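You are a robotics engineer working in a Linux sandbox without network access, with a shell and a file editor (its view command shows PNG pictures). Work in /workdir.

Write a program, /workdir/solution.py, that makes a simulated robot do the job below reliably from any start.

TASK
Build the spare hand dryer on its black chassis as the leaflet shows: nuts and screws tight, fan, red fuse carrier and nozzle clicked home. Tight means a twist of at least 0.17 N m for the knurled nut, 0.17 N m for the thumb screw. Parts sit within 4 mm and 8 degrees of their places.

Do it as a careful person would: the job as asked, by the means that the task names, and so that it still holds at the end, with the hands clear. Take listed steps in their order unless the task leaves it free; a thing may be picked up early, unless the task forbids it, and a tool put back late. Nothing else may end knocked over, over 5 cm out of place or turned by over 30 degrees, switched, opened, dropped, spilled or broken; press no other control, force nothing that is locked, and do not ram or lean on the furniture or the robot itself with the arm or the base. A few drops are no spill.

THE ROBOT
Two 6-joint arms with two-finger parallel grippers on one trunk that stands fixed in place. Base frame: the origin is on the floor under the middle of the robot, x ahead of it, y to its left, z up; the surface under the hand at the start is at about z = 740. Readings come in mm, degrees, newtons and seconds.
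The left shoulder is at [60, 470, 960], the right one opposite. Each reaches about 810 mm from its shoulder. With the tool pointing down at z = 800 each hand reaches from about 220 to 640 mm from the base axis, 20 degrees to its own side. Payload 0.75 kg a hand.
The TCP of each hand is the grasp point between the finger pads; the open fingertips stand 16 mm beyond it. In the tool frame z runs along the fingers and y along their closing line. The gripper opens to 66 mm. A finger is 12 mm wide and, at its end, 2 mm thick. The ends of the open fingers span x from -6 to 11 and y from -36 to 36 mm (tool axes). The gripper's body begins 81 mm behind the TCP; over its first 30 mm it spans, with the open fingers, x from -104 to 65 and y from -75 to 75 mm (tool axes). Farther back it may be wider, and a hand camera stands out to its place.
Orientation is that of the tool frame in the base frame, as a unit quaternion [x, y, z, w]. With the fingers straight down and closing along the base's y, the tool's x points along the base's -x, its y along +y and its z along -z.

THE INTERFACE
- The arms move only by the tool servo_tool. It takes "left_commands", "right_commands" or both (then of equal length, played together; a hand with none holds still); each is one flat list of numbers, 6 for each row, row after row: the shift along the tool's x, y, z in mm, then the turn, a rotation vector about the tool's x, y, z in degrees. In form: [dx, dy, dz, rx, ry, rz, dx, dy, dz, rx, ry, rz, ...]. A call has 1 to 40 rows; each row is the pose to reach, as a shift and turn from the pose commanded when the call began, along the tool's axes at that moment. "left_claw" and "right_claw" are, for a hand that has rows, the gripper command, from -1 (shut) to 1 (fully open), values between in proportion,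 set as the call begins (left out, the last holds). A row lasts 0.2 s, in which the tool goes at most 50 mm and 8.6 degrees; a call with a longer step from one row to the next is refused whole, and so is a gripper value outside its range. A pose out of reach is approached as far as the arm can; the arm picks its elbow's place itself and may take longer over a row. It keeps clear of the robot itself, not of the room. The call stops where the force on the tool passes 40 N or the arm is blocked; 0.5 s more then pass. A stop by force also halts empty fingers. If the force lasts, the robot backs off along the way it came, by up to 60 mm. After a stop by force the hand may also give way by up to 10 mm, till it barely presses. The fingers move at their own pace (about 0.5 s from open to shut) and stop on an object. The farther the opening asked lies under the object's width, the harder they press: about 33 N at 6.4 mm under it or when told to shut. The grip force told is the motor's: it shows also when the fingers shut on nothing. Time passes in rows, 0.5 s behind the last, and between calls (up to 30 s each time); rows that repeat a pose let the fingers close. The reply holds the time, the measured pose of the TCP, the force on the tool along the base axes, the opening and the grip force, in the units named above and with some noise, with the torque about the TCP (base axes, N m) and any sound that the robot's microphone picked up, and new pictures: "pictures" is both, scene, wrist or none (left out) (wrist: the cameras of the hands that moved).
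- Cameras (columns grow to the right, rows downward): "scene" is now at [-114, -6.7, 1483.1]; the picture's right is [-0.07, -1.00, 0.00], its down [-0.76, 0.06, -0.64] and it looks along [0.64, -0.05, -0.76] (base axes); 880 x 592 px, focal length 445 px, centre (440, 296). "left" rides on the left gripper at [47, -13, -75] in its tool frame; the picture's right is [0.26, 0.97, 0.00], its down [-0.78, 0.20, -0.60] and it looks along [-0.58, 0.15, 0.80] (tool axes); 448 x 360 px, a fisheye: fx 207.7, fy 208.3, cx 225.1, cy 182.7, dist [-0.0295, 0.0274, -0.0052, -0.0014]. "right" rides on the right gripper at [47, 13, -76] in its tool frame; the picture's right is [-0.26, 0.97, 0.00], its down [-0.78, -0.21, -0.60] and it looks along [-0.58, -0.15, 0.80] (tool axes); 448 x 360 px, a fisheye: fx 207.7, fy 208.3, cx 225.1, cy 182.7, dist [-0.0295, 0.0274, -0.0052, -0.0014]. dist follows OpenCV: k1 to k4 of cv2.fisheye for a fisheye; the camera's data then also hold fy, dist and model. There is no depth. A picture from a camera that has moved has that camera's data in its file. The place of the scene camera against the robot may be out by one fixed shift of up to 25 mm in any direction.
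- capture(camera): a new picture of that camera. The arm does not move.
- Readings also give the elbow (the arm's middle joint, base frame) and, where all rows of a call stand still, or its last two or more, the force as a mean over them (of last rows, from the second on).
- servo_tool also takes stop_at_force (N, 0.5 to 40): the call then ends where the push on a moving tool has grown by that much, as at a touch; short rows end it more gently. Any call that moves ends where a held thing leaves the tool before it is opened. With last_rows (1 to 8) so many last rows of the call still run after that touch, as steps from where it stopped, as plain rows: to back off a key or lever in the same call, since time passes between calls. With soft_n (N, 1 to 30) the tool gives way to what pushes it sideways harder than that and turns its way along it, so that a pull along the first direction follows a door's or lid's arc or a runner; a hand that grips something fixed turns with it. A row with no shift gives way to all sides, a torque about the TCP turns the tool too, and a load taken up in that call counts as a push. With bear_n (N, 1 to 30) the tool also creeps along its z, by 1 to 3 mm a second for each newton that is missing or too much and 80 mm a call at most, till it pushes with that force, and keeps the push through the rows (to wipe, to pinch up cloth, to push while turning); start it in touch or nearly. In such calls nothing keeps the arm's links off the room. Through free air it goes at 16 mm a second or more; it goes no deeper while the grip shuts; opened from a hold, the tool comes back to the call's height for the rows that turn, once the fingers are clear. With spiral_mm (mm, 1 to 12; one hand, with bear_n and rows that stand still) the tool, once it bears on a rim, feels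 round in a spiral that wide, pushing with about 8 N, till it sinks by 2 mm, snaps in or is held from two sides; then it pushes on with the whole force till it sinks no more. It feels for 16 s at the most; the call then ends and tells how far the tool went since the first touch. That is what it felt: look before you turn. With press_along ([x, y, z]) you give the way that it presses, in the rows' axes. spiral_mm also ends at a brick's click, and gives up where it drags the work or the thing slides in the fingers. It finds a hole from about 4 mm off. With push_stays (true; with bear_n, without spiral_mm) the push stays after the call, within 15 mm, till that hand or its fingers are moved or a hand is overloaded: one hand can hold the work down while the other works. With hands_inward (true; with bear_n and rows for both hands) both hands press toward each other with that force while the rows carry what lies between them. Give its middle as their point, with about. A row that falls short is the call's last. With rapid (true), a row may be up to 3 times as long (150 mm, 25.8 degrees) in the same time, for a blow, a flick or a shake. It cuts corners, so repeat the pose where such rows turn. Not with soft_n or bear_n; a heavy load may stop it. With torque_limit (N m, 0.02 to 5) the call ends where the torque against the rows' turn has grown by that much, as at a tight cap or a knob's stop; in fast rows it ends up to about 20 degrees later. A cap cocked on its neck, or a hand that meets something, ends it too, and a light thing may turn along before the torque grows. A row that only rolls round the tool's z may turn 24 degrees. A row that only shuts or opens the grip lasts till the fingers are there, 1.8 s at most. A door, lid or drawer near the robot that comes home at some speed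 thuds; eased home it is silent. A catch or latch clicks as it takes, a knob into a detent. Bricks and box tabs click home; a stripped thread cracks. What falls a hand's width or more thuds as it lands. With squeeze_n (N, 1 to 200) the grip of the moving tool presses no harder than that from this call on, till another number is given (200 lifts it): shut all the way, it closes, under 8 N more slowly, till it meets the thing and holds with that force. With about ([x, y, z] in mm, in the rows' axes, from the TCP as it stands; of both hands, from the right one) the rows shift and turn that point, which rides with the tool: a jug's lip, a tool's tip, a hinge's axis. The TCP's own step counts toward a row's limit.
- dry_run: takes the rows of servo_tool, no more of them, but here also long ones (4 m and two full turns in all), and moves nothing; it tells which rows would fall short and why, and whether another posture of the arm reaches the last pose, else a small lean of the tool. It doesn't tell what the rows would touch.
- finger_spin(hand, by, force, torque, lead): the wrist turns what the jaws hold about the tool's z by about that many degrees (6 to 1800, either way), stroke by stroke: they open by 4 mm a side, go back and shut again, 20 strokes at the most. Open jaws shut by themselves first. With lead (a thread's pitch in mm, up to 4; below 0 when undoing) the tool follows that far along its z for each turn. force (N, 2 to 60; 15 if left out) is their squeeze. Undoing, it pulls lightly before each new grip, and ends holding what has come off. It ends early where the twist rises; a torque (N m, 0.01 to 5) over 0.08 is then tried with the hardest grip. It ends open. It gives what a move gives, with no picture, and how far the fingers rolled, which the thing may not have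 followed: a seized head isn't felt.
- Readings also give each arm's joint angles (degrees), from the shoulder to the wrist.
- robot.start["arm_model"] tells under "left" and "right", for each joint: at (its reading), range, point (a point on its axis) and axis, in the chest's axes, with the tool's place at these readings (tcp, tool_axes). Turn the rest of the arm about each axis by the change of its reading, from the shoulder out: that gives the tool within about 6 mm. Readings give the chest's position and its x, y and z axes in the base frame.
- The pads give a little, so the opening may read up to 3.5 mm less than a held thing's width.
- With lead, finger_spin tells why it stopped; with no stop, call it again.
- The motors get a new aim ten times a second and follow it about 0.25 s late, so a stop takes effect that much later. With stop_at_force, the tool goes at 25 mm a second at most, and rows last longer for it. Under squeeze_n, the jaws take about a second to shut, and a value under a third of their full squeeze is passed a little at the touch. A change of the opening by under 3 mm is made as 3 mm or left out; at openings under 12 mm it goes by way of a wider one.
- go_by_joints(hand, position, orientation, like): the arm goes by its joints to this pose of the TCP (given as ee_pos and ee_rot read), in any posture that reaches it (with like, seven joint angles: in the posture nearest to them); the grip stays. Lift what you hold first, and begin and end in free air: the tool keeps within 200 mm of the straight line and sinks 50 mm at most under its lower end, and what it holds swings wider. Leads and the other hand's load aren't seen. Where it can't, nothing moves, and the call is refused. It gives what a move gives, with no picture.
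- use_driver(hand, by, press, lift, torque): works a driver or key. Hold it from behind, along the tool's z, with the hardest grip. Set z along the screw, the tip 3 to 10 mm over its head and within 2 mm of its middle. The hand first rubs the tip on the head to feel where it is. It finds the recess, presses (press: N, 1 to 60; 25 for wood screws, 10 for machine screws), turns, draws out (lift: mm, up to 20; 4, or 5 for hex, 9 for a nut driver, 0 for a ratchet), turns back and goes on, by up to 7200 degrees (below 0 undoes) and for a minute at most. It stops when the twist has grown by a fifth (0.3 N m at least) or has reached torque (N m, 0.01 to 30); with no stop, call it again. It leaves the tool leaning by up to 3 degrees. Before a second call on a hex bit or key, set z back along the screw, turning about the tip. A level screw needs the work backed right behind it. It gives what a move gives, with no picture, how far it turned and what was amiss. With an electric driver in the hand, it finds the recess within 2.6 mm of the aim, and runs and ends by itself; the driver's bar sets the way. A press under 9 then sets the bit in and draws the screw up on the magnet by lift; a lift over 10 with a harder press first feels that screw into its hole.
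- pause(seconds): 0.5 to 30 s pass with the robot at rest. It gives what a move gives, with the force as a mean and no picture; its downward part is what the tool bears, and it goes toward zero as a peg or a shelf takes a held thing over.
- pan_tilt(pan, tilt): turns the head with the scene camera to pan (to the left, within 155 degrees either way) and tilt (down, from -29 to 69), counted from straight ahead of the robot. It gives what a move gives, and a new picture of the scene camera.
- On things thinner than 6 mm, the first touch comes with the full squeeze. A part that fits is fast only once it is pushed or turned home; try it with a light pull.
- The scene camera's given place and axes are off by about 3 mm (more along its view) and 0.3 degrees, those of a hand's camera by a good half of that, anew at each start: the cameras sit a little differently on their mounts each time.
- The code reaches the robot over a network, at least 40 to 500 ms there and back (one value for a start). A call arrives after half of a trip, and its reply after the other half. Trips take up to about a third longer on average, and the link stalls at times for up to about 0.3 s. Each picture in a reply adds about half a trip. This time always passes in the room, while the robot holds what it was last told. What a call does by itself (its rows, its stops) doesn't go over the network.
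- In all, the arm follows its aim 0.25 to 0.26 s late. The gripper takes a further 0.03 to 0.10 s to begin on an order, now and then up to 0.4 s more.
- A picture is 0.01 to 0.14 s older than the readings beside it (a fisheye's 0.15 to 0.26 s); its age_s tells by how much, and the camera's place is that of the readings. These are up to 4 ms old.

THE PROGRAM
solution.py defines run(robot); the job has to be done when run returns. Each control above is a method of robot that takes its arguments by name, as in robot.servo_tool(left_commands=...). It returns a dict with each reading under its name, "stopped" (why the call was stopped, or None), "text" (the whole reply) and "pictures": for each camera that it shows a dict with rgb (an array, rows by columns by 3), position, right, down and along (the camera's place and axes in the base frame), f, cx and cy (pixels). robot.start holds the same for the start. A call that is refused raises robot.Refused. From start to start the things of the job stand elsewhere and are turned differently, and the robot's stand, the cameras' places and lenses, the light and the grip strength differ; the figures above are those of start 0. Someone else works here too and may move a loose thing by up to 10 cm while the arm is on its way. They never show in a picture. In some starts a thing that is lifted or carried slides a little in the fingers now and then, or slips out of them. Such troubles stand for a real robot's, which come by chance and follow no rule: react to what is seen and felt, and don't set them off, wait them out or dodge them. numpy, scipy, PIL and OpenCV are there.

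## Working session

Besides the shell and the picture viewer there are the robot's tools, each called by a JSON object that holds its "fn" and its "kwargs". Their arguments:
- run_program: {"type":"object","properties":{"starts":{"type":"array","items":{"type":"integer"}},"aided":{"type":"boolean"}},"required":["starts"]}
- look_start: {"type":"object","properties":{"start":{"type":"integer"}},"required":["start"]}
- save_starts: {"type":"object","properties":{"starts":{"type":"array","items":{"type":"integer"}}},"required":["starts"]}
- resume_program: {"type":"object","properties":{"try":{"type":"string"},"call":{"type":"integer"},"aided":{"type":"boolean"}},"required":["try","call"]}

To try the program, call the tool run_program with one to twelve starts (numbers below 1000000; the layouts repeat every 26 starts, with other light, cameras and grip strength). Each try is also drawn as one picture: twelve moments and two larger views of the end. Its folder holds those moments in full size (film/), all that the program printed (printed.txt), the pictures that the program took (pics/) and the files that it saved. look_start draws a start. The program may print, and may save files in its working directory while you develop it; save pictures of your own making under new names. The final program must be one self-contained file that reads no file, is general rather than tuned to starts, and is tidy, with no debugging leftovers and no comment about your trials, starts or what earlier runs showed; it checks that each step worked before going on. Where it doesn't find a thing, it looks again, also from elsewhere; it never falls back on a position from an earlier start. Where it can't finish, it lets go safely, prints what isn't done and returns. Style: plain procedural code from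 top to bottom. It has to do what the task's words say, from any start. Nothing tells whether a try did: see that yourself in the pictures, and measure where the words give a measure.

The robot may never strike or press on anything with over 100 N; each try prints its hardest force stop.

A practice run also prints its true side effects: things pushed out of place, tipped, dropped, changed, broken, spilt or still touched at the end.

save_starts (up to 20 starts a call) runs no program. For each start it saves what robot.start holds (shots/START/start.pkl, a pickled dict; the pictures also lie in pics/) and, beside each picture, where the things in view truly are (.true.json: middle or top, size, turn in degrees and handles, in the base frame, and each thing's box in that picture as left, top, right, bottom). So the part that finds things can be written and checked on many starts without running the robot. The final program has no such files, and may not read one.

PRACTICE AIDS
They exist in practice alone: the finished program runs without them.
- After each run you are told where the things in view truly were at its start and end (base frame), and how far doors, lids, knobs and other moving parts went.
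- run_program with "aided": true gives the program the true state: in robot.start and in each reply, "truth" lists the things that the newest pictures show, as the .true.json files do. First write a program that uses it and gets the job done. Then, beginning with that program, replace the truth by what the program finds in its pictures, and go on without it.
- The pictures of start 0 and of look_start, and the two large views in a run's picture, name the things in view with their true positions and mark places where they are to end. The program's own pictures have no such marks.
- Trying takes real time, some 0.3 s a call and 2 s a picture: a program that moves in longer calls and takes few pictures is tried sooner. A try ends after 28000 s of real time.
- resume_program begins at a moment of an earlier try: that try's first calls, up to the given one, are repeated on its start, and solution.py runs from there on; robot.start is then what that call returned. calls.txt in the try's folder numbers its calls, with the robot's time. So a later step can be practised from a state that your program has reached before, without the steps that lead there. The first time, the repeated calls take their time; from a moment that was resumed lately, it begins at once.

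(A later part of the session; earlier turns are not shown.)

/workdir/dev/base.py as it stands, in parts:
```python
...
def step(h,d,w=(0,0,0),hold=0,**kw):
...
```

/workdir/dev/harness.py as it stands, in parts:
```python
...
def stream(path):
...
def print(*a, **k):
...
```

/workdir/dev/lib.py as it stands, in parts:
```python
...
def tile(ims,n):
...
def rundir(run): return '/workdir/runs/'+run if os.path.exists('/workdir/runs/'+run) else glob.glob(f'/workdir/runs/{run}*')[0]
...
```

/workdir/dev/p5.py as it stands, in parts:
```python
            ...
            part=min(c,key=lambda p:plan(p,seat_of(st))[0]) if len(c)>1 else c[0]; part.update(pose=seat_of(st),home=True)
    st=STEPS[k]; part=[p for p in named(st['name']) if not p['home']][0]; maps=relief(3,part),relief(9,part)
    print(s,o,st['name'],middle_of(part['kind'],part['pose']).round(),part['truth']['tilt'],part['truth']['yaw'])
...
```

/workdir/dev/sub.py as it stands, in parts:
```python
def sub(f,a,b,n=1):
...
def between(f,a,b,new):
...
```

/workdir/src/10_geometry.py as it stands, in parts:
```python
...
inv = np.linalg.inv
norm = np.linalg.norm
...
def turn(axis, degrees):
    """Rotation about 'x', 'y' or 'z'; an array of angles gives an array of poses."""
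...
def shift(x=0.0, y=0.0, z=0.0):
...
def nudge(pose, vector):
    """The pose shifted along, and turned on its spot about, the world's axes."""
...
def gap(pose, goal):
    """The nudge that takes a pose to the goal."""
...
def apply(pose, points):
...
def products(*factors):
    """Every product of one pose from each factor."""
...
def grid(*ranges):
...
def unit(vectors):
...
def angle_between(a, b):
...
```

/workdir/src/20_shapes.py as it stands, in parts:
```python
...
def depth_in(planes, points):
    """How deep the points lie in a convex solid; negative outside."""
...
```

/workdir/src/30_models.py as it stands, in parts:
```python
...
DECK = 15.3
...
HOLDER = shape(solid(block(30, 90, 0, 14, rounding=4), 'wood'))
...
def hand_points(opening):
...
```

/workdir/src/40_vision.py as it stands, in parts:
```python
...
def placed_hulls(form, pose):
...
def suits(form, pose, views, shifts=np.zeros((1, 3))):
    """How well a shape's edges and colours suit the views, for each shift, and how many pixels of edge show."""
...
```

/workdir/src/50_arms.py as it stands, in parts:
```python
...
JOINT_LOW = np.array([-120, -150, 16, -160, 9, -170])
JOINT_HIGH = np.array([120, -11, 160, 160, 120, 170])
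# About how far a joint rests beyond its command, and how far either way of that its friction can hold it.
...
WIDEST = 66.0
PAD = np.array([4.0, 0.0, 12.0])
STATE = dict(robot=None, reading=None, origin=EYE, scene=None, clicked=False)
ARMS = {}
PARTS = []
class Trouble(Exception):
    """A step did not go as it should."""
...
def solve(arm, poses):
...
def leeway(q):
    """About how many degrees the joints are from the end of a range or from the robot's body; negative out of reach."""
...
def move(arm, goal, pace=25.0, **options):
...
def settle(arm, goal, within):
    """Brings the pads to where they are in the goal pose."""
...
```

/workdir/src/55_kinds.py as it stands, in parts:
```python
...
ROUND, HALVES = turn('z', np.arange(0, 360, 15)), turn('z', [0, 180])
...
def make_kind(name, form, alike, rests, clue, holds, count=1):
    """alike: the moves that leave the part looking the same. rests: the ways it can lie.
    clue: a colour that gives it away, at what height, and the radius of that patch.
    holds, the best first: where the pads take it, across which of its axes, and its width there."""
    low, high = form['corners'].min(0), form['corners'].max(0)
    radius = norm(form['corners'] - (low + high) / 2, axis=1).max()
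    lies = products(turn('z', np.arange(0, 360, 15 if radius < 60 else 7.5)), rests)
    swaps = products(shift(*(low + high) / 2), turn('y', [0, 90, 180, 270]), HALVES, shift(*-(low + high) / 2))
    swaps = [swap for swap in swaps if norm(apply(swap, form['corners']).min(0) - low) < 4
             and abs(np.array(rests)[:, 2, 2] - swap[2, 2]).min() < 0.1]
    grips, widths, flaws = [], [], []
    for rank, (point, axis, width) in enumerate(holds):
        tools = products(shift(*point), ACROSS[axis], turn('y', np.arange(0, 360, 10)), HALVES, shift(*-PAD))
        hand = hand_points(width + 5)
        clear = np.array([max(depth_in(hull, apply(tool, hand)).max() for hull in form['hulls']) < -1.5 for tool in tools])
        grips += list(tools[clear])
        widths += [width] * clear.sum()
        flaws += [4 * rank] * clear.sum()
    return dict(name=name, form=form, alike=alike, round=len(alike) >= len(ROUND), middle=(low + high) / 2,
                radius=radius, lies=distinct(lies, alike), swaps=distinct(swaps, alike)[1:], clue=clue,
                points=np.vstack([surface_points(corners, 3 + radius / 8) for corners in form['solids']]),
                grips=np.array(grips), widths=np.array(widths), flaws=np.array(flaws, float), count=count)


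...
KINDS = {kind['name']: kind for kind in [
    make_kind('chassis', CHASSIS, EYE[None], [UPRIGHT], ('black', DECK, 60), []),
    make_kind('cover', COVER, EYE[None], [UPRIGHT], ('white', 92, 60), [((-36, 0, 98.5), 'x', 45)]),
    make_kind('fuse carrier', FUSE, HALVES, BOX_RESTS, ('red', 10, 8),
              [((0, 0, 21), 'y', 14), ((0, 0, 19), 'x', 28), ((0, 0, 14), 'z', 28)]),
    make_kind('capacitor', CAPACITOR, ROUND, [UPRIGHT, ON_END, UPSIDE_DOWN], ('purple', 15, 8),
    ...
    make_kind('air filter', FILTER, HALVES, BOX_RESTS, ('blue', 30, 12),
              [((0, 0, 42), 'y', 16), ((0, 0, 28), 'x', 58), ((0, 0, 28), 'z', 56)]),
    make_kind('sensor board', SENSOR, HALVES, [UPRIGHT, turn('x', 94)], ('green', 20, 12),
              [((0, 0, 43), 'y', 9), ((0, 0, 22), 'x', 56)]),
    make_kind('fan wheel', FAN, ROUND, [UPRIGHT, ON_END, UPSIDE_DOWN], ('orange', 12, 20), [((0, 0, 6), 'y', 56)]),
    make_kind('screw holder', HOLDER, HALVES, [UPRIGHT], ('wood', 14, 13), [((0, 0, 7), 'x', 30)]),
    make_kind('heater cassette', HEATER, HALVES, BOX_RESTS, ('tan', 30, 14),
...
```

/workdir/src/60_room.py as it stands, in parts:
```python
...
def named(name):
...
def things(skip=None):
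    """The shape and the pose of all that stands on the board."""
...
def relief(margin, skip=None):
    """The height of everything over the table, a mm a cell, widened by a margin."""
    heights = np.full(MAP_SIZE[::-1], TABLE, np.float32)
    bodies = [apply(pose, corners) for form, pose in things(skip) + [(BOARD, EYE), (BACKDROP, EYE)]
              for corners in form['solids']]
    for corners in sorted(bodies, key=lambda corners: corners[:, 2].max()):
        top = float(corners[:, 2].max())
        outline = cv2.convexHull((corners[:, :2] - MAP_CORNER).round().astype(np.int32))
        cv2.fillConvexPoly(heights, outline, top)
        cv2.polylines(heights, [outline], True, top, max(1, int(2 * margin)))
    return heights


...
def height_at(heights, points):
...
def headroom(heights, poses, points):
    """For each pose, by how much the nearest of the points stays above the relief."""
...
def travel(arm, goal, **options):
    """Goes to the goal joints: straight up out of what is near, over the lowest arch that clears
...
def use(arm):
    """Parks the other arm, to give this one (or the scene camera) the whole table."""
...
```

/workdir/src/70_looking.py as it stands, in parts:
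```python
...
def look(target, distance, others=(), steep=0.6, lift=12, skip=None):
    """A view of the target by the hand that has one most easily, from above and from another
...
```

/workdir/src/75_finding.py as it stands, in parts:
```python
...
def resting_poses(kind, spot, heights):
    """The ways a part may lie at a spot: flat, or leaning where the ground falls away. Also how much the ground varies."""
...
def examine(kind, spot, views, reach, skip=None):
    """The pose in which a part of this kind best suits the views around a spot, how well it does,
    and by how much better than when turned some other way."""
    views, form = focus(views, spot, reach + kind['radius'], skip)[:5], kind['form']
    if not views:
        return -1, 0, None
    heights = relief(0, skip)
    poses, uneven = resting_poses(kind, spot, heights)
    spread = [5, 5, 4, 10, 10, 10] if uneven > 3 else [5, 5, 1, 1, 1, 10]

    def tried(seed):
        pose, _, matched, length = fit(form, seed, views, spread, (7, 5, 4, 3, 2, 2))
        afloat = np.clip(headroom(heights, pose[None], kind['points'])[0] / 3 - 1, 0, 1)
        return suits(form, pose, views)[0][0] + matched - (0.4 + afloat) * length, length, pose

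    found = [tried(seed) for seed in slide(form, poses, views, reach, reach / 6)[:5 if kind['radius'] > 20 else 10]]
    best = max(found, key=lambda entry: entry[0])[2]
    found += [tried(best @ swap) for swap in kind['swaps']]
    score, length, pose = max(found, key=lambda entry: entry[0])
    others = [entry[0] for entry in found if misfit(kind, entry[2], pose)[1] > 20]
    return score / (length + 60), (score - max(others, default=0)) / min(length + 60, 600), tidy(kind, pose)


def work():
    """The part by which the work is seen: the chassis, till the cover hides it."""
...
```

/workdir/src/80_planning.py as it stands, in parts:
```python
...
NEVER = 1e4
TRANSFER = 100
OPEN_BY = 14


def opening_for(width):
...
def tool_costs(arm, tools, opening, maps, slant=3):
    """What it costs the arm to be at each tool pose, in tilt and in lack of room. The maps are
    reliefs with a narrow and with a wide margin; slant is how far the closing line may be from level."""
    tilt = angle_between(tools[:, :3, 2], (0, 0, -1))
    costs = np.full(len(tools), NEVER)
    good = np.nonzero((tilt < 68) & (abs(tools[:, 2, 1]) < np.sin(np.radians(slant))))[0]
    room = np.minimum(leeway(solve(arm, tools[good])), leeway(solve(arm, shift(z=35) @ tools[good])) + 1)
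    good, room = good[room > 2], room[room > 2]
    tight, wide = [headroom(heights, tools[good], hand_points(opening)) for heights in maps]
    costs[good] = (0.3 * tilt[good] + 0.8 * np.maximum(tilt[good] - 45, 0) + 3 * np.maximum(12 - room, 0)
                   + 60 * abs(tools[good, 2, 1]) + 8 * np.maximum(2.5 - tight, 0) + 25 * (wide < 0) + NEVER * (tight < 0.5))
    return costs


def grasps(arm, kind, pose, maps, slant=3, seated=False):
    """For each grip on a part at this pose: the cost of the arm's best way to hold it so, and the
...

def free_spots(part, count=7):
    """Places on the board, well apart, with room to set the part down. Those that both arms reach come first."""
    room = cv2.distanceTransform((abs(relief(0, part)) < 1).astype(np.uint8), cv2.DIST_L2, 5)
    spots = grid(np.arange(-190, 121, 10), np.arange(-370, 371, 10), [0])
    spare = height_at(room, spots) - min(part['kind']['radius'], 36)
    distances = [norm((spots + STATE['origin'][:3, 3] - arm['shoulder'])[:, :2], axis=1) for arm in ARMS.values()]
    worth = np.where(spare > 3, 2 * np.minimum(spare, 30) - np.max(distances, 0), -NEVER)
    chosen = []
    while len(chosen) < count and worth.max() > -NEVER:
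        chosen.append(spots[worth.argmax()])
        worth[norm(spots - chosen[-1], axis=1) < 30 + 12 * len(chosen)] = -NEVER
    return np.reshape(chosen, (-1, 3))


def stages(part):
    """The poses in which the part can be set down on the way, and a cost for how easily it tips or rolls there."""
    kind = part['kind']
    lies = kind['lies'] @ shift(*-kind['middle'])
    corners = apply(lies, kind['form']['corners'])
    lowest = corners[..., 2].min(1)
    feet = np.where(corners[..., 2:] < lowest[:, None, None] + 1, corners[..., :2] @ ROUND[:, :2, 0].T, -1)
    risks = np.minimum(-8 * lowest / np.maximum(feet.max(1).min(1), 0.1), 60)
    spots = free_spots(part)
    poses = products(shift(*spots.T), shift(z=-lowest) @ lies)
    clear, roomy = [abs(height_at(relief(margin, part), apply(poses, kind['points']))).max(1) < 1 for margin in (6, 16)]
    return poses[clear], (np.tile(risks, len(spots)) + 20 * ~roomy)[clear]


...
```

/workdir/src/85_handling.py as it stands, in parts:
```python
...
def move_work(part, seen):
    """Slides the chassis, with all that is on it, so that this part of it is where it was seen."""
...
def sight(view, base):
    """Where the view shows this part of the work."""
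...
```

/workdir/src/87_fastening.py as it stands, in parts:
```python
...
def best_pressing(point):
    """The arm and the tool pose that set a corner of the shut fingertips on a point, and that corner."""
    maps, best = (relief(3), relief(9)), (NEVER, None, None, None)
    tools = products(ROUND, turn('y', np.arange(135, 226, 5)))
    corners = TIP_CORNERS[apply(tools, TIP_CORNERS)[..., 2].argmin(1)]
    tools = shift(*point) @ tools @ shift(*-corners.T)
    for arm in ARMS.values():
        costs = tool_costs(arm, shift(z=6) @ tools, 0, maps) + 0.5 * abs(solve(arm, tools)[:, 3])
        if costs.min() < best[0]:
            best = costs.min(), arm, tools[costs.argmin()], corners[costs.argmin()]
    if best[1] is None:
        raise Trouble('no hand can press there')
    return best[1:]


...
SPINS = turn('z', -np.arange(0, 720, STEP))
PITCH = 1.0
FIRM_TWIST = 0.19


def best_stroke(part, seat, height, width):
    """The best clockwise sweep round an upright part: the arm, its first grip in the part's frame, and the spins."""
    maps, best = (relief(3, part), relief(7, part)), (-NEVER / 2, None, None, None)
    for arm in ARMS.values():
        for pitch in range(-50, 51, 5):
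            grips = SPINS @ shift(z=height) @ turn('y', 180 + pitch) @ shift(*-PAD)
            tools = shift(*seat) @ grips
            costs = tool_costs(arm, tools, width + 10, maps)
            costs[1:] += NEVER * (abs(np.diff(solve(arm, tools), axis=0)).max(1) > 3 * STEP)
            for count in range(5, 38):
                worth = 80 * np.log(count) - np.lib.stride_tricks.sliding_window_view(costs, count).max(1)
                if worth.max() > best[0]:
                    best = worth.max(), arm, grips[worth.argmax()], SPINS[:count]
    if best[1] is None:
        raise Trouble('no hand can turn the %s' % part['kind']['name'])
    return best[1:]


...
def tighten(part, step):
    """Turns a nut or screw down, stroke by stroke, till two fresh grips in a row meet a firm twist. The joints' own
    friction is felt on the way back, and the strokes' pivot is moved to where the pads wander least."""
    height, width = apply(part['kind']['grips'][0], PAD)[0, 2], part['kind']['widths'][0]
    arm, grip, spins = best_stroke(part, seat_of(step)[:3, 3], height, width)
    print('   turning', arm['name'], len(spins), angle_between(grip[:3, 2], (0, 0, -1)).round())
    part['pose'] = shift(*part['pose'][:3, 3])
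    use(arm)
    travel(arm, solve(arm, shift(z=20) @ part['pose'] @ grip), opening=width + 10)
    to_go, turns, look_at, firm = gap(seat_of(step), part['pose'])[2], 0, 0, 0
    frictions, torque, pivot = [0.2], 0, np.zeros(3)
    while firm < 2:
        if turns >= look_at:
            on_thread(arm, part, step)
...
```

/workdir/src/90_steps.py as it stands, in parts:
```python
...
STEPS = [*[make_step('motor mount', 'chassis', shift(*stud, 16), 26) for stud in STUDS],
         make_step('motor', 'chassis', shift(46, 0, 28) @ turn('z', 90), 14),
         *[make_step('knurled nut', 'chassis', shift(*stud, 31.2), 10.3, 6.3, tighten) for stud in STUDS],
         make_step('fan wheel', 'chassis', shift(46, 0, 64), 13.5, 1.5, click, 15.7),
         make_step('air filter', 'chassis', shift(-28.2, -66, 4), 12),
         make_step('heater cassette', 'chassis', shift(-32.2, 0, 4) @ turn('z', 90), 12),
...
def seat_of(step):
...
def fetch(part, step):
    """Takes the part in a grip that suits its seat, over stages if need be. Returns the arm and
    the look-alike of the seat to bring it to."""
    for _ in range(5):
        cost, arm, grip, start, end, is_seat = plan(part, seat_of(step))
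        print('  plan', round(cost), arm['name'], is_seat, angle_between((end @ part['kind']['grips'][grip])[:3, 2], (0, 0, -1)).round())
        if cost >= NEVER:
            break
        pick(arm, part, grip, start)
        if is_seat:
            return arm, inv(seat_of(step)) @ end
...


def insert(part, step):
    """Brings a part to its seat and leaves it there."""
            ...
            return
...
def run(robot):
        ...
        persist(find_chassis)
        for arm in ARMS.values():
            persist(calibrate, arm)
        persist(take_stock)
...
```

```bash
cd /workdir; python3 - <<'EOF'
exec(open('/workdir/dev/sub.py').read())
f='src/75_finding.py'
sub(f,"""    heights = relief(0, skip)
    poses, uneven = resting_poses(kind, spot, heights)
""","""    heights = relief(0, skip)
    hulls = [hull for other, pose in things(skip) if other is not HOLDER for hull in placed_hulls(other, pose)]
    poses, uneven = resting_poses(kind, spot, heights)
""")
sub(f,"""        return suits(form, pose, views)[0][0] + matched - (0.4 + afloat) * length, length, pose
""","""        buried = np.mean(np.max([depth_in(hull, apply(pose, kind['points'])) for hull in hulls], 0) > 3)
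        return suits(form, pose, views)[0][0] + matched - (0.4 + afloat) * length - 4 * buried * (length + 60), length, pose
""")
f='src/60_room.py'
sub(f,"cv2.polylines(heights, [outline], True, top, max(1, int(2 * margin)))","cv2.polylines(heights, [outline], True, top, max(1, int(2 * margin) * (top > 1)))")
sub(f,'''"""The height of everything over the table, a mm a cell, widened by a margin."""''','''"""The height of everything over the table, a mm a cell; all but the board is widened by a margin."""''')
f='src/80_planning.py'
sub(f,"""    room = np.minimum(leeway(solve(arm, tools[good])), leeway(solve(arm, shift(z=35) @ tools[good])) + 1)
    good, room = good[room > 2], room[room > 2]
""","""    good = good[headroom(maps[0], tools[good], hand_points(opening)[::15]) > TOUCH]
    room = np.minimum(leeway(solve(arm, tools[good])), leeway(solve(arm, shift(z=30) @ tools[good])) + 2)
    good, room = good[room > 1], room[room > 1]
""")
sub(f,"NEVER * (tight < 0.5))","NEVER * (tight < TOUCH))")
sub(f,"OPEN_BY = 14\n","OPEN_BY = 14\nTOUCH = -0.5\n")
sub(f,"spare = height_at(room, spots) - min(part['kind']['radius'], 36)","spare = height_at(room, spots) - np.clip(36, 0.65 * part['kind']['radius'], part['kind']['radius'])")
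f='src/55_kinds.py'
sub(f,"[((0, 0, 6), 'y', 56)]","[((0, 0, 6), 'y', 56), ((0, 0, 10), 'y', 56)]")
sub(f,"turn('y', np.arange(0, 360, 10))","turn('y', np.arange(0, 360, 5))")
EOF
cat >> dev/lay.py <<'EOF'
approx=layout
REAL={0:'041_start104',2:'041_start106',3:'041_start107',5:'041_start109',7:'041_start111',9:'041_start113',12:'041_start116',14:'041_start118',15:'041_start119',17:'041_start121',18:'041_start122',20:'041_start124',4:'038_start30',19:'038_start45',8:'038_start34',1:'038_start27'}
def layout(s):
    if s not in REAL: return approx(s)
    n=[int(l.split()[0]) for l in open(glob.glob(rundir(REAL[s])+'/[dp][er]*.txt')[0] if 0 else rundir(REAL[s])+('/debug.txt' if os.path.exists(rundir(REAL[s])+'/debug.txt') else '/printed.txt')) if '@ stock' in l][0]
    c=[x for x in stream(rundir(REAL[s])+'/snaps.stream') if x['n']==n][-1]
    PARTS[:] = [dict(p, kind=KINDS[p['kind']], flaws=KINDS[p['kind']]['flaws'].copy(),truth=dict(tilt=0,yaw=0)) for p in c['parts']]
    ARMS.update(c['arms']); STATE.update(c['state'])
    if s==5: named('thumb screw')[np.argmax([p['pose'][1,3] for p in named('thumb screw')])]['pose']=shift(-103,-363,0)
    return STATE['origin'][:3,3].round()
EOF
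(OMP_NUM_THREADS=1 python3 dev/p4.py "[3,5,14,18,20,25,0,2,9,8]" > /tmp/p4a.txt 2>&1 &) ; OMP_NUM_THREADS=1 timeout 570 python3 dev/p4.py "[4,12,15,19,24,7,17,1]" > /tmp/p4b.txt 2>&1; sleep 45; cat /tmp/p4a.txt /tmp/p4b.txt
```

```text
3 [456.  33.] moun:12 moun:249 moto:136 nut:24(l60/30) nut:160(r90/20) fan :23 air :37 heat:3 FUSE:10000! capa:0 sens:0 cove:18 scre:13(l125/30) scre:0(r180/0) nozz:13 19s
5 [514.  26.] moun:36 moun:287 moto:144 nut:22(l65/35) nut:37(r40/30) fan :33 air :107 heat:18 fuse:134 capa:4 sens:4 cove:26 scre:134(l90/40) scre:0(r180/0) nozz:22 26s
14 [ 514. -160.] moun:137 MOUN:10000! moto:219 nut:16(r40/25) nut:27(r110/10) fan :116 air :0 heat:30 fuse:229 capa:18 sens:0 cove:0 scre:19(r95/40) scre:0(r180/0) nozz:0 23s
18 [463. -18.] moun:30 moun:39 moto:35 nut:22(l65/35) nut:114(r120/15) fan :24 air :129 heat:13 fuse:262 capa:1 sens:4 cove:4 scre:274(l110/40) scre:315(r180/0) nozz:4 29s
20 [ 504. -171.] moun:31 MOUN:10000! moto:131 nut:22(r35/25) nut:105(r95/0) fan :166 air :129 heat:21 fuse:71 capa:30 sens:131 cove:0 scre:22(r90/40) scre:281(r180/0) nozz:0 31s
25 [470.  30.] moun:9 MOUN:10013! moto:26 nut:22(l60/30) nut:49(r105/35) fan :26 air :36 heat:4 FUSE:10000! capa:0 sens:0 cove:16 scre:76(l125/35) scre:0(r180/0) nozz:13 15s
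0 [511. -75.] moun:49 moun:10 moto:147 nut:69(l45/40) nut:50(r110/20) fan :146 air :130 heat:46 fuse:255 capa:26 sens:178 cove:0 scre:85(r60/45) scre:0(r180/0) nozz:0 30s
2 [512.  22.] moun:19 moun:113 moto:55 nut:24(l65/35) nut:155(r25/30) fan :34 air :77 heat:15 fuse:175 capa:80 sens:4 cove:30 scre:168(l90/40) scre:128(r180/5) nozz:22 21s
9 [ 470. -126.] moun:43 moun:112 moto:108 nut:68(l50/40) nut:123(r120/20) fan :93 air :130 heat:107 fuse:147 capa:0 sens:201 cove:0 scre:22(r100/40) scre:0(r180/0) nozz:4 42s
8 [ 518. -176.] moun:17 moun:131 moto:18 nut:109(r35/30) nut:145(r95/0) fan :146 air :134 heat:0 fuse:278 capa:113 sens:136 cove:0 scre:27(r85/40) scre:0(r180/0) nozz:0 36s
4 [516.  26.] moun:33 moun:78 moto:142 nut:30(l65/35) nut:42(r65/35) fan :22 air :74 heat:13 fuse:147 capa:86 sens:4 cove:131 scre:22(l90/40) scre:136(r180/0) nozz:23 21s
12 [513.  25.] moun:20 moun:149 moto:31 nut:22(l65/35) nut:134(r70/35) fan :34 air :131 heat:17 fuse:216 capa:3 sens:4 cove:28 scre:63(l90/40) scre:0(r180/0) nozz:22 20s
15 [518. -68.] moun:65 moun:161 moto:146 nut:50(l55/40) nut:12(r100/15) fan :159 air :129 heat:103 fuse:212 capa:27 sens:63 cove:4 scre:95(r50/45) scre:0(r180/0) nozz:4 42s
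19 [564.  38.] moun:51 MOUN:10000! moto:219 nut:36(l50/40) NUT:10000!(NONE!) fan :74 air :186 heat:48 fuse:212 capa:17 SENS:10012! cove:206 scre:75(l65/45) scre:7(r140/25) nozz:33 28s
24 [520.  30.] moun:24 MOUN:10041! moto:49 nut:22(l65/35) nut:35(r25/30) fan :35 air :77 heat:15 fuse:212 capa:4 sens:4 cove:27 scre:22(l90/40) scre:0(r180/0) nozz:22 16s
7 [518. -17.] moun:35 moun:137 moto:57 nut:27(l40/35) nut:132(r75/20) fan :41 air :133 heat:30 fuse:172 capa:13 sens:37 cove:18 scre:176(l75/40) scre:5(r180/0) nozz:13 26s
17 [512. -75.] moun:85 moun:196 moto:136 nut:65(l45/40) nut:120(r115/15) fan :142 air :128 heat:102 fuse:98 capa:83 sens:41 cove:4 scre:87(r55/45) scre:2(r180/0) nozz:4 54s
1 [ 457. -113.] moun:18 moun:0 moto:120 nut:13(r40/25) nut:115(r120/20) fan :52 air :135 heat:0 fuse:224 capa:17 sens:53 cove:0 scre:105(r110/40) scre:253(r180/0) nozz:0 28s
```

```bash
cd /workdir; sed -i "s/part=\[p for p in named(st\['name'\]) if not p\['home'\]\]\[0\]; maps/part=[p for p in named(st['name']) if not p['home']][0]; print(part['pose'][:3].round(2).tolist()); maps/" dev/p5.py; python3 dev/p5.py "[(14,1),(20,1),(3,8),(19,10)]"
```

```text
[[0.0, 1.0, -0.01, -46.18], [-0.02, 0.01, 1.0, 394.96], [1.0, -0.0, 0.02, 3.36]]
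14 [ 514. -160.  744.] motor mount [-46. 401.   3.] 0 0
    left start 10000.0 0 end 10000.0 0
    right start 10000.0 0 end 0.0 88
    spots [[-180, 160], [-130, 200], [-180, 110], [-50, 130], [-180, 240], [-120, 80], [-70, 210]] 91
[[0.43, 0.9, -0.01, 134.15], [-0.9, 0.43, 0.02, 65.25], [0.02, -0.0, 1.0, -0.65]]
20 [ 504. -171.  744.] motor mount [134.  65.   5.] 0 0
    left start 10000.0 0 end 10000.0 0
    right start 10000.0 0 end 0.0 80
    spots [[-160, 170], [-160, 220], [-130, 140], [-190, 110], [-80, 190], [-160, 280], [20, 170]] 91
[[0.65, 0.41, -0.65, 148.22], [-0.71, -0.01, -0.71, 59.39], [-0.29, 0.91, 0.29, 0.3]]
3 [456.  33. 744.] fuse carrier [139.  50.   4.] 0 0
    left start 10000.0 0 end 0.0 92
    right start 10000.0 0 end 10000.0 0
    spots [[-150, -30], [-150, -80], [-150, 20], [-150, 90], [-110, -120], [-20, -120], [-90, 140]] 504
[[-0.3, -0.95, -0.0, 128.94], [0.95, -0.3, -0.02, 177.38], [0.01, -0.01, 1.0, 0.43]]
19 [564.  38. 743.] sensor board [129. 177.  28.] 0 0
    left start 10000.0 0 end 12.0 56
    right start 10000.0 0 end 77.0 20
    spots [[-150, -40], [-150, 10], [-150, -90], [-150, 70], [-140, 150], [-50, 150], [-140, 240]] 252
```

View /workdir/pics/m.png

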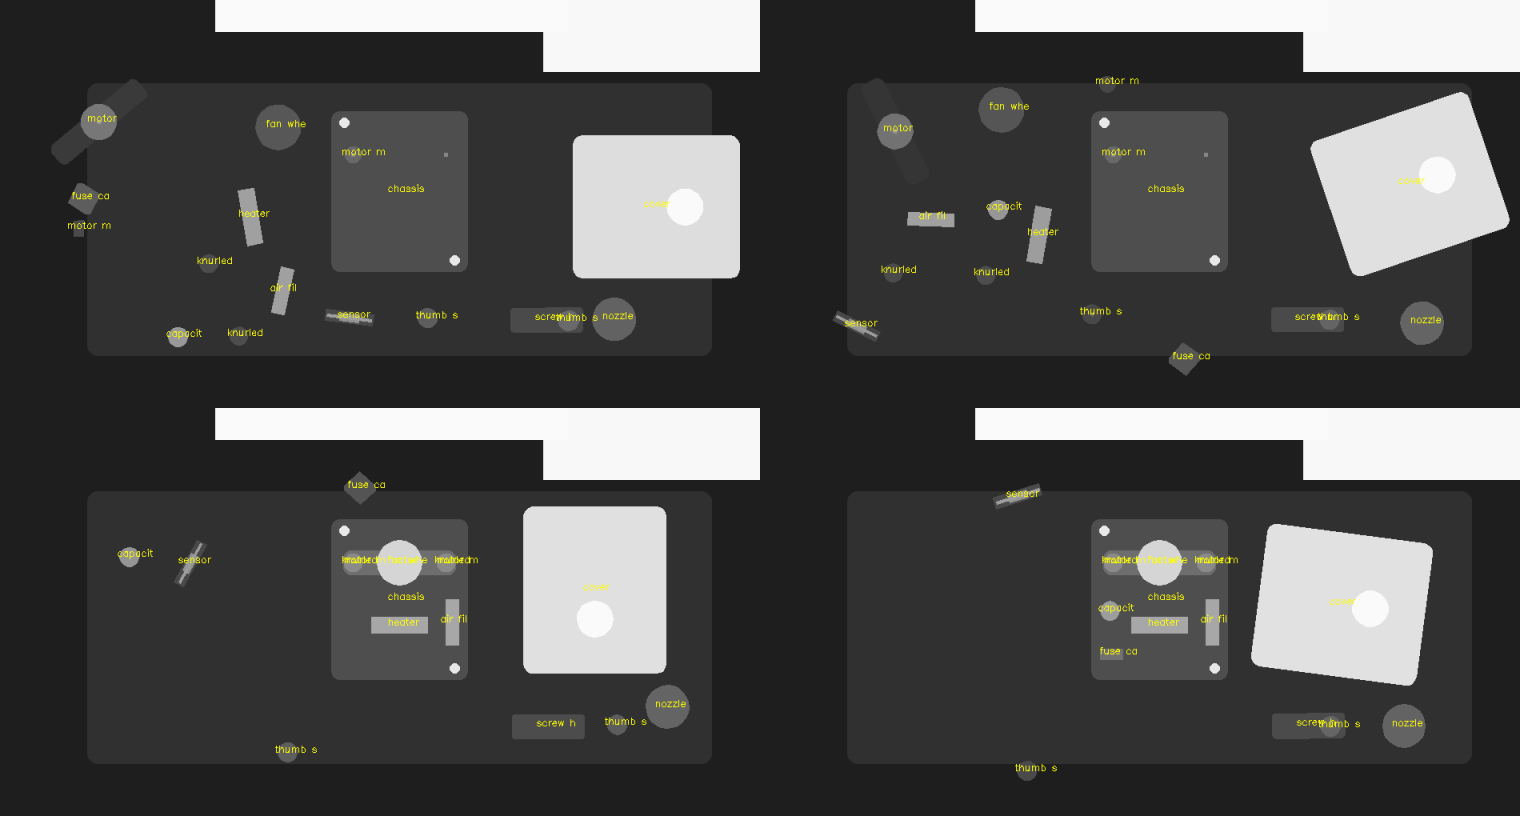

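```bash
cd /workdir; cat > dev/p3.py <<'EOF'
exec(open('/workdir/dev/lay.py').read())
layout(19)
part=named('sensor board')[0]; kind=part['kind']
maps=relief(3,part),relief(9,part); arm=ARMS['left']
for w in set(kind['widths']):
  g=kind['grips'][kind['widths']==w]; print(w,len(g),sorted(set(angle_between(g[:,:3,2],(0,0,-1)).round())))
  tools=products(part['pose']@kind['alike'],g); q=solve(arm,tools); room=leeway(q); t=headroom(maps[0],tools,hand_points(opening_for(w)))
  for i in np.argsort(-room)[:6]: print(room[i].round(),t[i].round(),q[i].round(),angle_between(tools[i,:3,2],(0,0,-1)).round())
EOF
python3 dev/p3.py
```

```text
56 128 [np.float64(0.0), np.float64(5.0), np.float64(10.0), np.float64(15.0), np.float64(20.0), np.float64(25.0), np.float64(30.0), np.float64(35.0), np.float64(40.0), np.float64(45.0), np.float64(50.0), np.float64(55.0), np.float64(60.0), np.float64(65.0), np.float64(70.0), np.float64(75.0), np.float64(80.0), np.float64(85.0), np.float64(90.0), np.float64(95.0), np.float64(100.0), np.float64(105.0), np.float64(110.0), np.float64(115.0), np.float64(120.0), np.float64(125.0), np.float64(130.0), np.float64(135.0), np.float64(140.0), np.float64(145.0), np.float64(150.0), np.float64(155.0), np.float64(160.0), np.float64(165.0), np.float64(170.0), np.float64(175.0), np.float64(180.0)]
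-0.0 -10.0 [-34. -11.  35.  65.  46. -86.] 56.0
-0.0 -10.0 [-34. -11.  35.  65.  46. -86.] 56.0
-0.0 -14.0 [-34. -11.  36.  66.  46.  92.] 56.0
-0.0 -14.0 [-34. -11.  36.  66.  46.  92.] 56.0
-1.0 -1.0 [-33. -10.  32.  57.  47. 101.] 51.0
-1.0 -1.0 [-33. -10.  32.  57.  47. 101.] 51.0
9 144 [np.float64(0.0), np.float64(5.0), np.float64(10.0), np.float64(15.0), np.float64(20.0), np.float64(25.0), np.float64(30.0), np.float64(35.0), np.float64(40.0), np.float64(45.0), np.float64(50.0), np.float64(55.0), np.float64(60.0), np.float64(65.0), np.float64(70.0), np.float64(75.0), np.float64(80.0), np.float64(85.0), np.float64(90.0), np.float64(95.0), np.float64(100.0), np.float64(105.0), np.float64(110.0), np.float64(115.0), np.float64(120.0), np.float64(125.0), np.float64(130.0), np.float64(135.0), np.float64(140.0), np.float64(145.0), np.float64(150.0), np.float64(155.0), np.float64(160.0), np.float64(165.0), np.float64(170.0), np.float64(175.0), np.float64(180.0)]
-8.0 -11.0 [ -9.  -3.  16. -61.  62.  93.] 59.0
-8.0 -11.0 [ -9.  -3.  16. -61.  62.  93.] 59.0
-8.0 -12.0 [ -9.  -3.  17. -62.  61. -86.] 59.0
-8.0 -12.0 [ -9.  -3.  17. -62.  61. -86.] 59.0
-9.0 -19.0 [ -8.  -2.  19. -69.  61.  99.] 64.0
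-9.0 -19.0 [ -8.  -2.  19. -69.  61.  99.] 64.0
```

```bash
cd /workdir; python3 - <<'EOF'
exec(open('/workdir/dev/sub.py').read())
sub('src/50_arms.py',"JOINT_HIGH = np.array([120, -11,","JOINT_HIGH = np.array([120, -10,")
f='src/55_kinds.py'
sub(f,"[((0, 0, 43), 'y', 9), ((0, 0, 22), 'x', 56)]","[((0, 0, 43), 'y', 9), ((0, 0, 22), 'x', 56), ((0, 0, 44), 'x', 56)]")
sub(f,"((0, 0, 28), 'x', 58), ((0, 0, 28), 'z', 56)]","((0, 0, 28), 'x', 58), ((0, 0, 28), 'z', 56), ((0, 0, 44), 'x', 58)]")
sub(f,"[((0, 0, 7), 'x', 30)]","[]")
f='src/80_planning.py'
between(f,"def free_spots(","def stages(",'''def free_spots(part, shunned, count=7):
    """Places on the board, well apart, with room to set the part down: those far from the shunned
    points, or if there are none, those that both arms reach."""
    room = cv2.distanceTransform((abs(relief(0, part)) < 1).astype(np.uint8), cv2.DIST_L2, 5)
    spots = grid(np.arange(-190, 121, 10), np.arange(-370, 371, 10), [0])
    spare = height_at(room, spots) - np.clip(36, 0.65 * part['kind']['radius'], part['kind']['radius'])
    if shunned:
        worth = np.min([norm(spots - point, axis=1) for point in shunned], 0).clip(0, 260) - 0.3 * norm(spots - part['pose'][:3, 3], axis=1)
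    else:
        worth = -np.max([norm((spots + STATE['origin'][:3, 3] - arm['shoulder'])[:, :2], axis=1) for arm in ARMS.values()], 0)
    worth, chosen = np.where(spare > 3, worth + 2 * np.minimum(spare, 30), -NEVER), []
    while len(chosen) < count and worth.max() > -NEVER:
        chosen.append(spots[worth.argmax()])
        worth[norm(spots - chosen[-1], axis=1) < 20 + 12 * len(chosen)] = -NEVER
    return np.reshape(chosen, (-1, 3))


''')
between(f,"def stages(",None,'''def stages(part, shunned=()):
    """The poses in which the part can be set down, and a cost for how easily it tips or rolls there."""
    kind = part['kind']
    lies = kind['lies'] @ shift(*-kind['middle'])
    corners = apply(lies, kind['form']['corners'])
    lowest = corners[..., 2].min(1)
    feet = np.where(corners[..., 2:] < lowest[:, None, None] + 1, corners[..., :2] @ ROUND[:, :2, 0].T, -1)
    risks = np.minimum(-8 * lowest / np.maximum(feet.max(1).min(1), 0.1), 60)
    spots = free_spots(part, shunned)
    poses = products(shift(*spots.T), shift(z=-lowest) @ lies)
    clear, roomy = [abs(height_at(relief(margin, part), apply(poses, kind['points']))).max(1) < 1 for margin in (6, 16)]
    risks = np.tile(risks, len(spots)) + 20 * ~roomy
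    for point in shunned:
        risks += np.maximum(200 - norm(apply(poses, kind['points']) - point, axis=2).min(1), 0)
    return poses[clear], risks[clear]


def ways(part, poses, **options):
    """For each pose and for each arm's every grip: the cost of holding the part so, and the look-alike of the pose."""
    maps = relief(3, part), relief(9, part)
    found = [grasps(arm, part['kind'], pose, maps, **options) for pose in poses for arm in ARMS.values()]
    costs, alikes = [np.array([entry[k] for entry in found]) for k in (0, 1)]
    size = len(poses), 2 * len(part['flaws'])
    return costs.reshape(size) + np.tile(part['flaws'], 2), alikes.reshape(*size, 4, 4)


def plan(part, seat=None, shunned=()):
    """The first transfer of the cheapest way to the seat, which may lead over stages where the part is set
    down and taken anew; without a seat, away from the shunned points. Returns the whole cost, the arm, the grip,
    the look-alike of the part's pose to take it at, the pose to bring it to, and whether that is the seat."""
    starts, start_poses = ways(part, part['pose'][None], slant=36)
    ends, end_poses = ways(part, [] if seat is None else [seat], seated=True)
    onward = ends
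    if seat is None or (starts + ends).min() > 0.8 * TRANSFER and max(starts.min(), ends.min()) < NEVER:
        poses, risks = stages(part, shunned)
        stops, stop_poses = ways(part, poses)
        end_poses = np.vstack([end_poses, stop_poses])
        for _ in range(3):
            remaining = risks + (0 if seat is None else TRANSFER + (stops + onward.min(0)).min(1))
            onward = np.vstack([ends, stops + remaining[:, None]])
    if not len(onward):
        return (NEVER,) + (None,) * 5
    end, way = np.unravel_index((starts + onward).argmin(), onward.shape)
    side, grip = divmod(way, len(part['flaws']))
    return starts[0, way] + onward[end, way], list(ARMS.values())[side], grip, start_poses[0, way], end_poses[end, way], end < len(ends)
''')
open('src/86_room.py','w').write('''

# ---------------------------------------------------------------- making room for the hands

SHOVES = [0, 20, -20, 30, -30, 40, -40]


def slide_work(distance):
    chassis = named('chassis')[0]
    move_work(chassis, chassis['pose'] @ shift(y=distance))


def best_shove(distance):
    """The cost, the arm, and the tool's first and last pose for sliding the chassis so far to its left,
    with both open fingertips on its side."""
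    pose, side = named('chassis')[0]['pose'], np.sign(distance)
    tools = products(shift(np.array([0, -15, 15]), -99 * side, 7), turn('z', [90, -90]), turn('y', np.arange(145, 216, 5)), shift(*-PAD))
    before = [tool_costs(arm, pose @ tools, WIDEST, (relief(3), relief(9))) for arm in ARMS.values()]
    slide_work(distance)
    after = [tool_costs(arm, pose @ shift(y=distance) @ tools, WIDEST, (relief(3), relief(9))) for arm in ARMS.values()]
    slide_work(-distance)
    costs = np.maximum(before, after) + abs(apply(tools, PAD)[:, 0, 0])
    for part in PARTS:
        if not part['home'] and part['pose'] is not None:
            points = apply(inv(pose @ shift(y=distance)) @ part['pose'], part['kind']['points'])
            costs += NEVER * (abs(points[:, :2]) < (104, 91)).all(1).any()
    arm, tool = np.unravel_index(costs.argmin(), costs.shape)
    return costs.min(), list(ARMS.values())[arm], pose @ tools[tool], pose @ shift(y=distance + 5 * side) @ tools[tool]


def shove(distance):
    cost, arm, first, last = best_shove(distance)
    if cost >= NEVER:
        raise Trouble('no hand can slide the chassis')
    use(arm)
    travel(arm, solve(arm, shift(z=20) @ first), opening=WIDEST)
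    settle(arm, shift(z=12) @ first, 2.0)
    move(arm, first, 6)
    move(arm, last, 4, free=False)
    slide_work(distance)
    move(arm, nudge(last, 8 * unit(gap(last, first))), 6, free=False)
    for _ in range(2):
        sight(look(apply(work()['pose'], (0, 0, DECK))[0], 250, lift=25), work())


def put_aside(part, shunned):
    cost, arm, grip, start, end, _ = plan(part, shunned=shunned)
    print('  aside', part['kind']['name'], round(cost))
    if cost >= NEVER:
        raise Trouble('the %s cannot be put aside' % part['kind']['name'])
    pick(arm, part, grip, start)
    set_down(arm, end)


def in_the_way(others, is_blocked):
    """Those of the other parts that must go for a block to end; None if that is of no help."""
    poses, culprits = [other['pose'] for other in others], []
    for other in others:
        other['pose'] = None
    hopeless = is_blocked()
    for other, pose in zip(others, poses):
        other['pose'] = pose
        if not hopeless and is_blocked():
            other['pose'] = None
            culprits.append(other)
    for other, pose in zip(others, poses):
        other['pose'] = pose
    return None if hopeless else culprits


def make_room(part, seat, is_blocked):
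    """Puts aside what keeps the hands from a part or its seat, and slides the chassis if need be. Returns whether it could."""
    places = [part['pose'][:3, 3], seat[:3, 3]]
    others = [other for other in PARTS if not other['home'] and other is not part and len(other['flaws'])
              and min(norm(other['pose'][:3, 3] - place) for place in places) < 220 + other['kind']['radius']]
    for distance in SHOVES:
        def stays_blocked():
            if distance and best_shove(distance)[0] >= NEVER:
                return True
            slide_work(distance)
            blocked = is_blocked()
            slide_work(-distance)
            return blocked

        culprits = in_the_way(others, stays_blocked) if abs(named('chassis')[0]['pose'][1, 3] + distance) < 43 or not distance else None
        if culprits is not None:
            print('  room', distance, [other['kind']['name'] for other in culprits])
            for other in culprits:
                put_aside(other, places)
            if distance:
                shove(distance)
            return True
    return False
''')
f='src/90_steps.py'
between(f,"    for _ in range(5):\n        cost, arm","def insert",'''    for _ in range(6):
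        cost, arm, grip, start, end, is_seat = plan(part, seat_of(step))
        if cost < NEVER:
            print('  plan', round(cost), arm['name'], is_seat, angle_between((end @ part['kind']['grips'][grip])[:3, 2], (0, 0, -1)).round())
            pick(arm, part, grip, start)
            if is_seat:
                return arm, inv(seat_of(step)) @ end
            set_down(arm, end)
        elif not make_room(part, seat_of(step), lambda: plan(part, seat_of(step))[0] >= NEVER):
            break
    raise Trouble('no hand can bring the %s to its place' % step['name'])


''')
f='src/87_fastening.py'
sub(f,"maps, best = (relief(3, part), relief(7, part)), (-NEVER / 2, None, None, None)","maps, best = (relief(3, part), relief(7, part)), (-NEVER / 2, None, None, SPINS[:0])")
sub(f,"""    if best[1] is None:
        raise Trouble('no hand can turn the %s' % part['kind']['name'])
""","")
sub(f,"def best_stroke(part, seat, height, width):","def best_stroke(part, step):")
sub(f,"    for arm in ARMS.values():\n        for pitch in range(-50, 51, 5):","    height, width = apply(part['kind']['grips'][0], PAD)[0, 2], part['kind']['widths'][0]\n    for arm in ARMS.values():\n        for pitch in range(-50, 51, 5):")
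sub(f,"tools = shift(*seat) @ grips","tools = shift(*seat_of(step)[:3, 3]) @ grips")
sub(f,"""    height, width = apply(part['kind']['grips'][0], PAD)[0, 2], part['kind']['widths'][0]
    arm, grip, spins = best_stroke(part, seat_of(step)[:3, 3], height, width)
""","""    if len(best_stroke(part, step)[2]) < SHORT_STROKE:
        make_room(part, seat_of(step), lambda: len(best_stroke(part, step)[2]) < SHORT_STROKE)
    (arm, grip, spins), width = best_stroke(part, step), part['kind']['widths'][0]
    if arm is None:
        raise Trouble('no hand can turn the %s' % step['name'])
""")
sub(f,"PITCH = 1.0\n","SHORT_STROKE = 8\nPITCH = 1.0\n")
EOF
cat > dev/p4.py <<'EOF'
exec(open('/workdir/dev/lay.py').read())
LOG=[]
def print(*a,**k):
    if k: __builtins__.print(*a,**k)
    else: LOG.append(a)
def pick(arm,part,grip,start): arm['held']=part
def set_down(arm,end): arm['held']['pose']=end; arm['held']=None
def shove(d):
    c=best_shove(d); LOG.append(('  shove',round(c[0]),c[1]['name'])); slide_work(d)
for s in eval(sys.argv[1]):
    o=layout(s); out_=[]; t0=time.time()
    for p in PARTS: p.setdefault('flaws',p['kind']['flaws'].copy())
    for st in STEPS:
        c=[p for p in named(st['name']) if not p['home']]
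        if not c: out_.append('-'); continue
        part=min(c,key=lambda p:plan(p,seat_of(st))[0]) if len(c)>1 else c[0]
        LOG.clear(); txt=(st['name'].split()[-1][:4] if st['name'] in('motor mount','knurled nut','thumb screw') else st['name'][:4])+':'
        try: arm,_=fetch(part,st); arm['held']=None
        except Trouble as e: txt=txt.upper()+'FAIL'+str(e)[:25]
        part.update(pose=seat_of(st),home=True); end=''
        if st['fasten'] is tighten:
            try:
                if len(best_stroke(part, st)[2]) < SHORT_STROKE: make_room(part, seat_of(st), lambda: len(best_stroke(part, st)[2]) < SHORT_STROKE)
                arm,g,sp=best_stroke(part,st); end='(%s%d/%d)'%(arm['name'][0],5*len(sp)-5,angle_between(g[:3,2],(0,0,-1)).round())
            except Exception as e: end='(NONE!%s)'%e
        if st['fasten'] is click:
            try: best_pressing(apply(part['pose'], (0, 0, st['top']))[0])
            except Trouble: end='(NOPRESS!)'
        txt+='>'.join(str(a[1]) if 'plan' in a[0] else str(a) for a in LOG)+end
        out_.append(txt)
    print(s,o[:2],' '.join(out_),'%.0fs'%(time.time()-t0),flush=True)
EOF
(OMP_NUM_THREADS=1 python3 dev/p4.py "[3,14,20,25]" > /tmp/p4a.txt 2>&1 &) ; OMP_NUM_THREADS=1 timeout 570 python3 dev/p4.py "[19,24,2,5]" > /tmp/p4b.txt 2>&1; sleep 30; cat /tmp/p4a.txt /tmp/p4b.txt
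```

```text
3 [456.  33.] moun:9 moun:249>99 moto:135>18 nut:24(l60/30) nut:160>18(r95/20) fan :20 air :35 heat:1 fuse:('  room', -40, [])>('  shove', 25, 'left')>284>71 capa:0 sens:5 cove:9 scre:18(l110/40) scre:0(r180/0) nozz:8 51s
14 [ 514. -160.] moun:125>19 moun:('  room', 0, ['fuse carrier'])>('  aside', 'fuse carrier', 76)>154>10 moto:201>78 nut:13(r40/25) nut:27(r110/10) fan :114 air :1 heat:27 fuse:98 capa:18 sens:0 cove:0 scre:19(r95/40) scre:0(r180/0) nozz:0 40s
20 [ 504. -171.] moun:29 moun:('  room', -20, [])>('  shove', 45, 'right')>129 moto:121>3 nut:23(r45/25) nut:105>0(r110/10) fan :159>0 air :129>0 heat:18 fuse:116 capa:27 sens:132>0 cove:0 scre:22(r105/40) scre:281>83(r180/0) nozz:0 54s
19 [564.  38.] moun:49 moun:('  room', 0, ['cover'])>('  aside', 'cover', 82)>95 moto:202>78 nut:33(l50/40) nut:178>73>('  room', 0, ['cover'])>('  aside', 'cover', 114)(r35/40) fan :74 air :159>29 heat:45 fuse:214>91 capa:18 sens:153 cove:102 scre:75(l65/45) scre:7(r140/25) nozz:34 50s
24 [520.  30.] moun:22 moun:('  room', 0, ['cover'])>('  aside', 'cover', 199)>76 moto:46 nut:23(l65/35) nut:31(r70/35) fan :35 air :74 heat:14 fuse:213>101 capa:5 sens:5 cove:27 scre:23(l100/40) scre:0(r180/0) nozz:23 18s
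2 [512.  22.] moun:18 moun:91 moto:52 nut:24(l65/35) nut:152>36>('  room', 0, ['cover'])>('  aside', 'cover', 154)(r65/35) fan :34 air :74 heat:14 fuse:172>0 capa:78 sens:4 cove:27 scre:169(l100/40) scre:128(r180/5) nozz:23 19s
5 [514.  26.] moun:32 moun:282>116 moto:140>30 nut:23(l65/35) nut:35(r40/30) fan :33 air :104 heat:17 fuse:135 capa:4 sens:5 cove:27 scre:131(l90/40) scre:0(r180/0) nozz:23 31s
```

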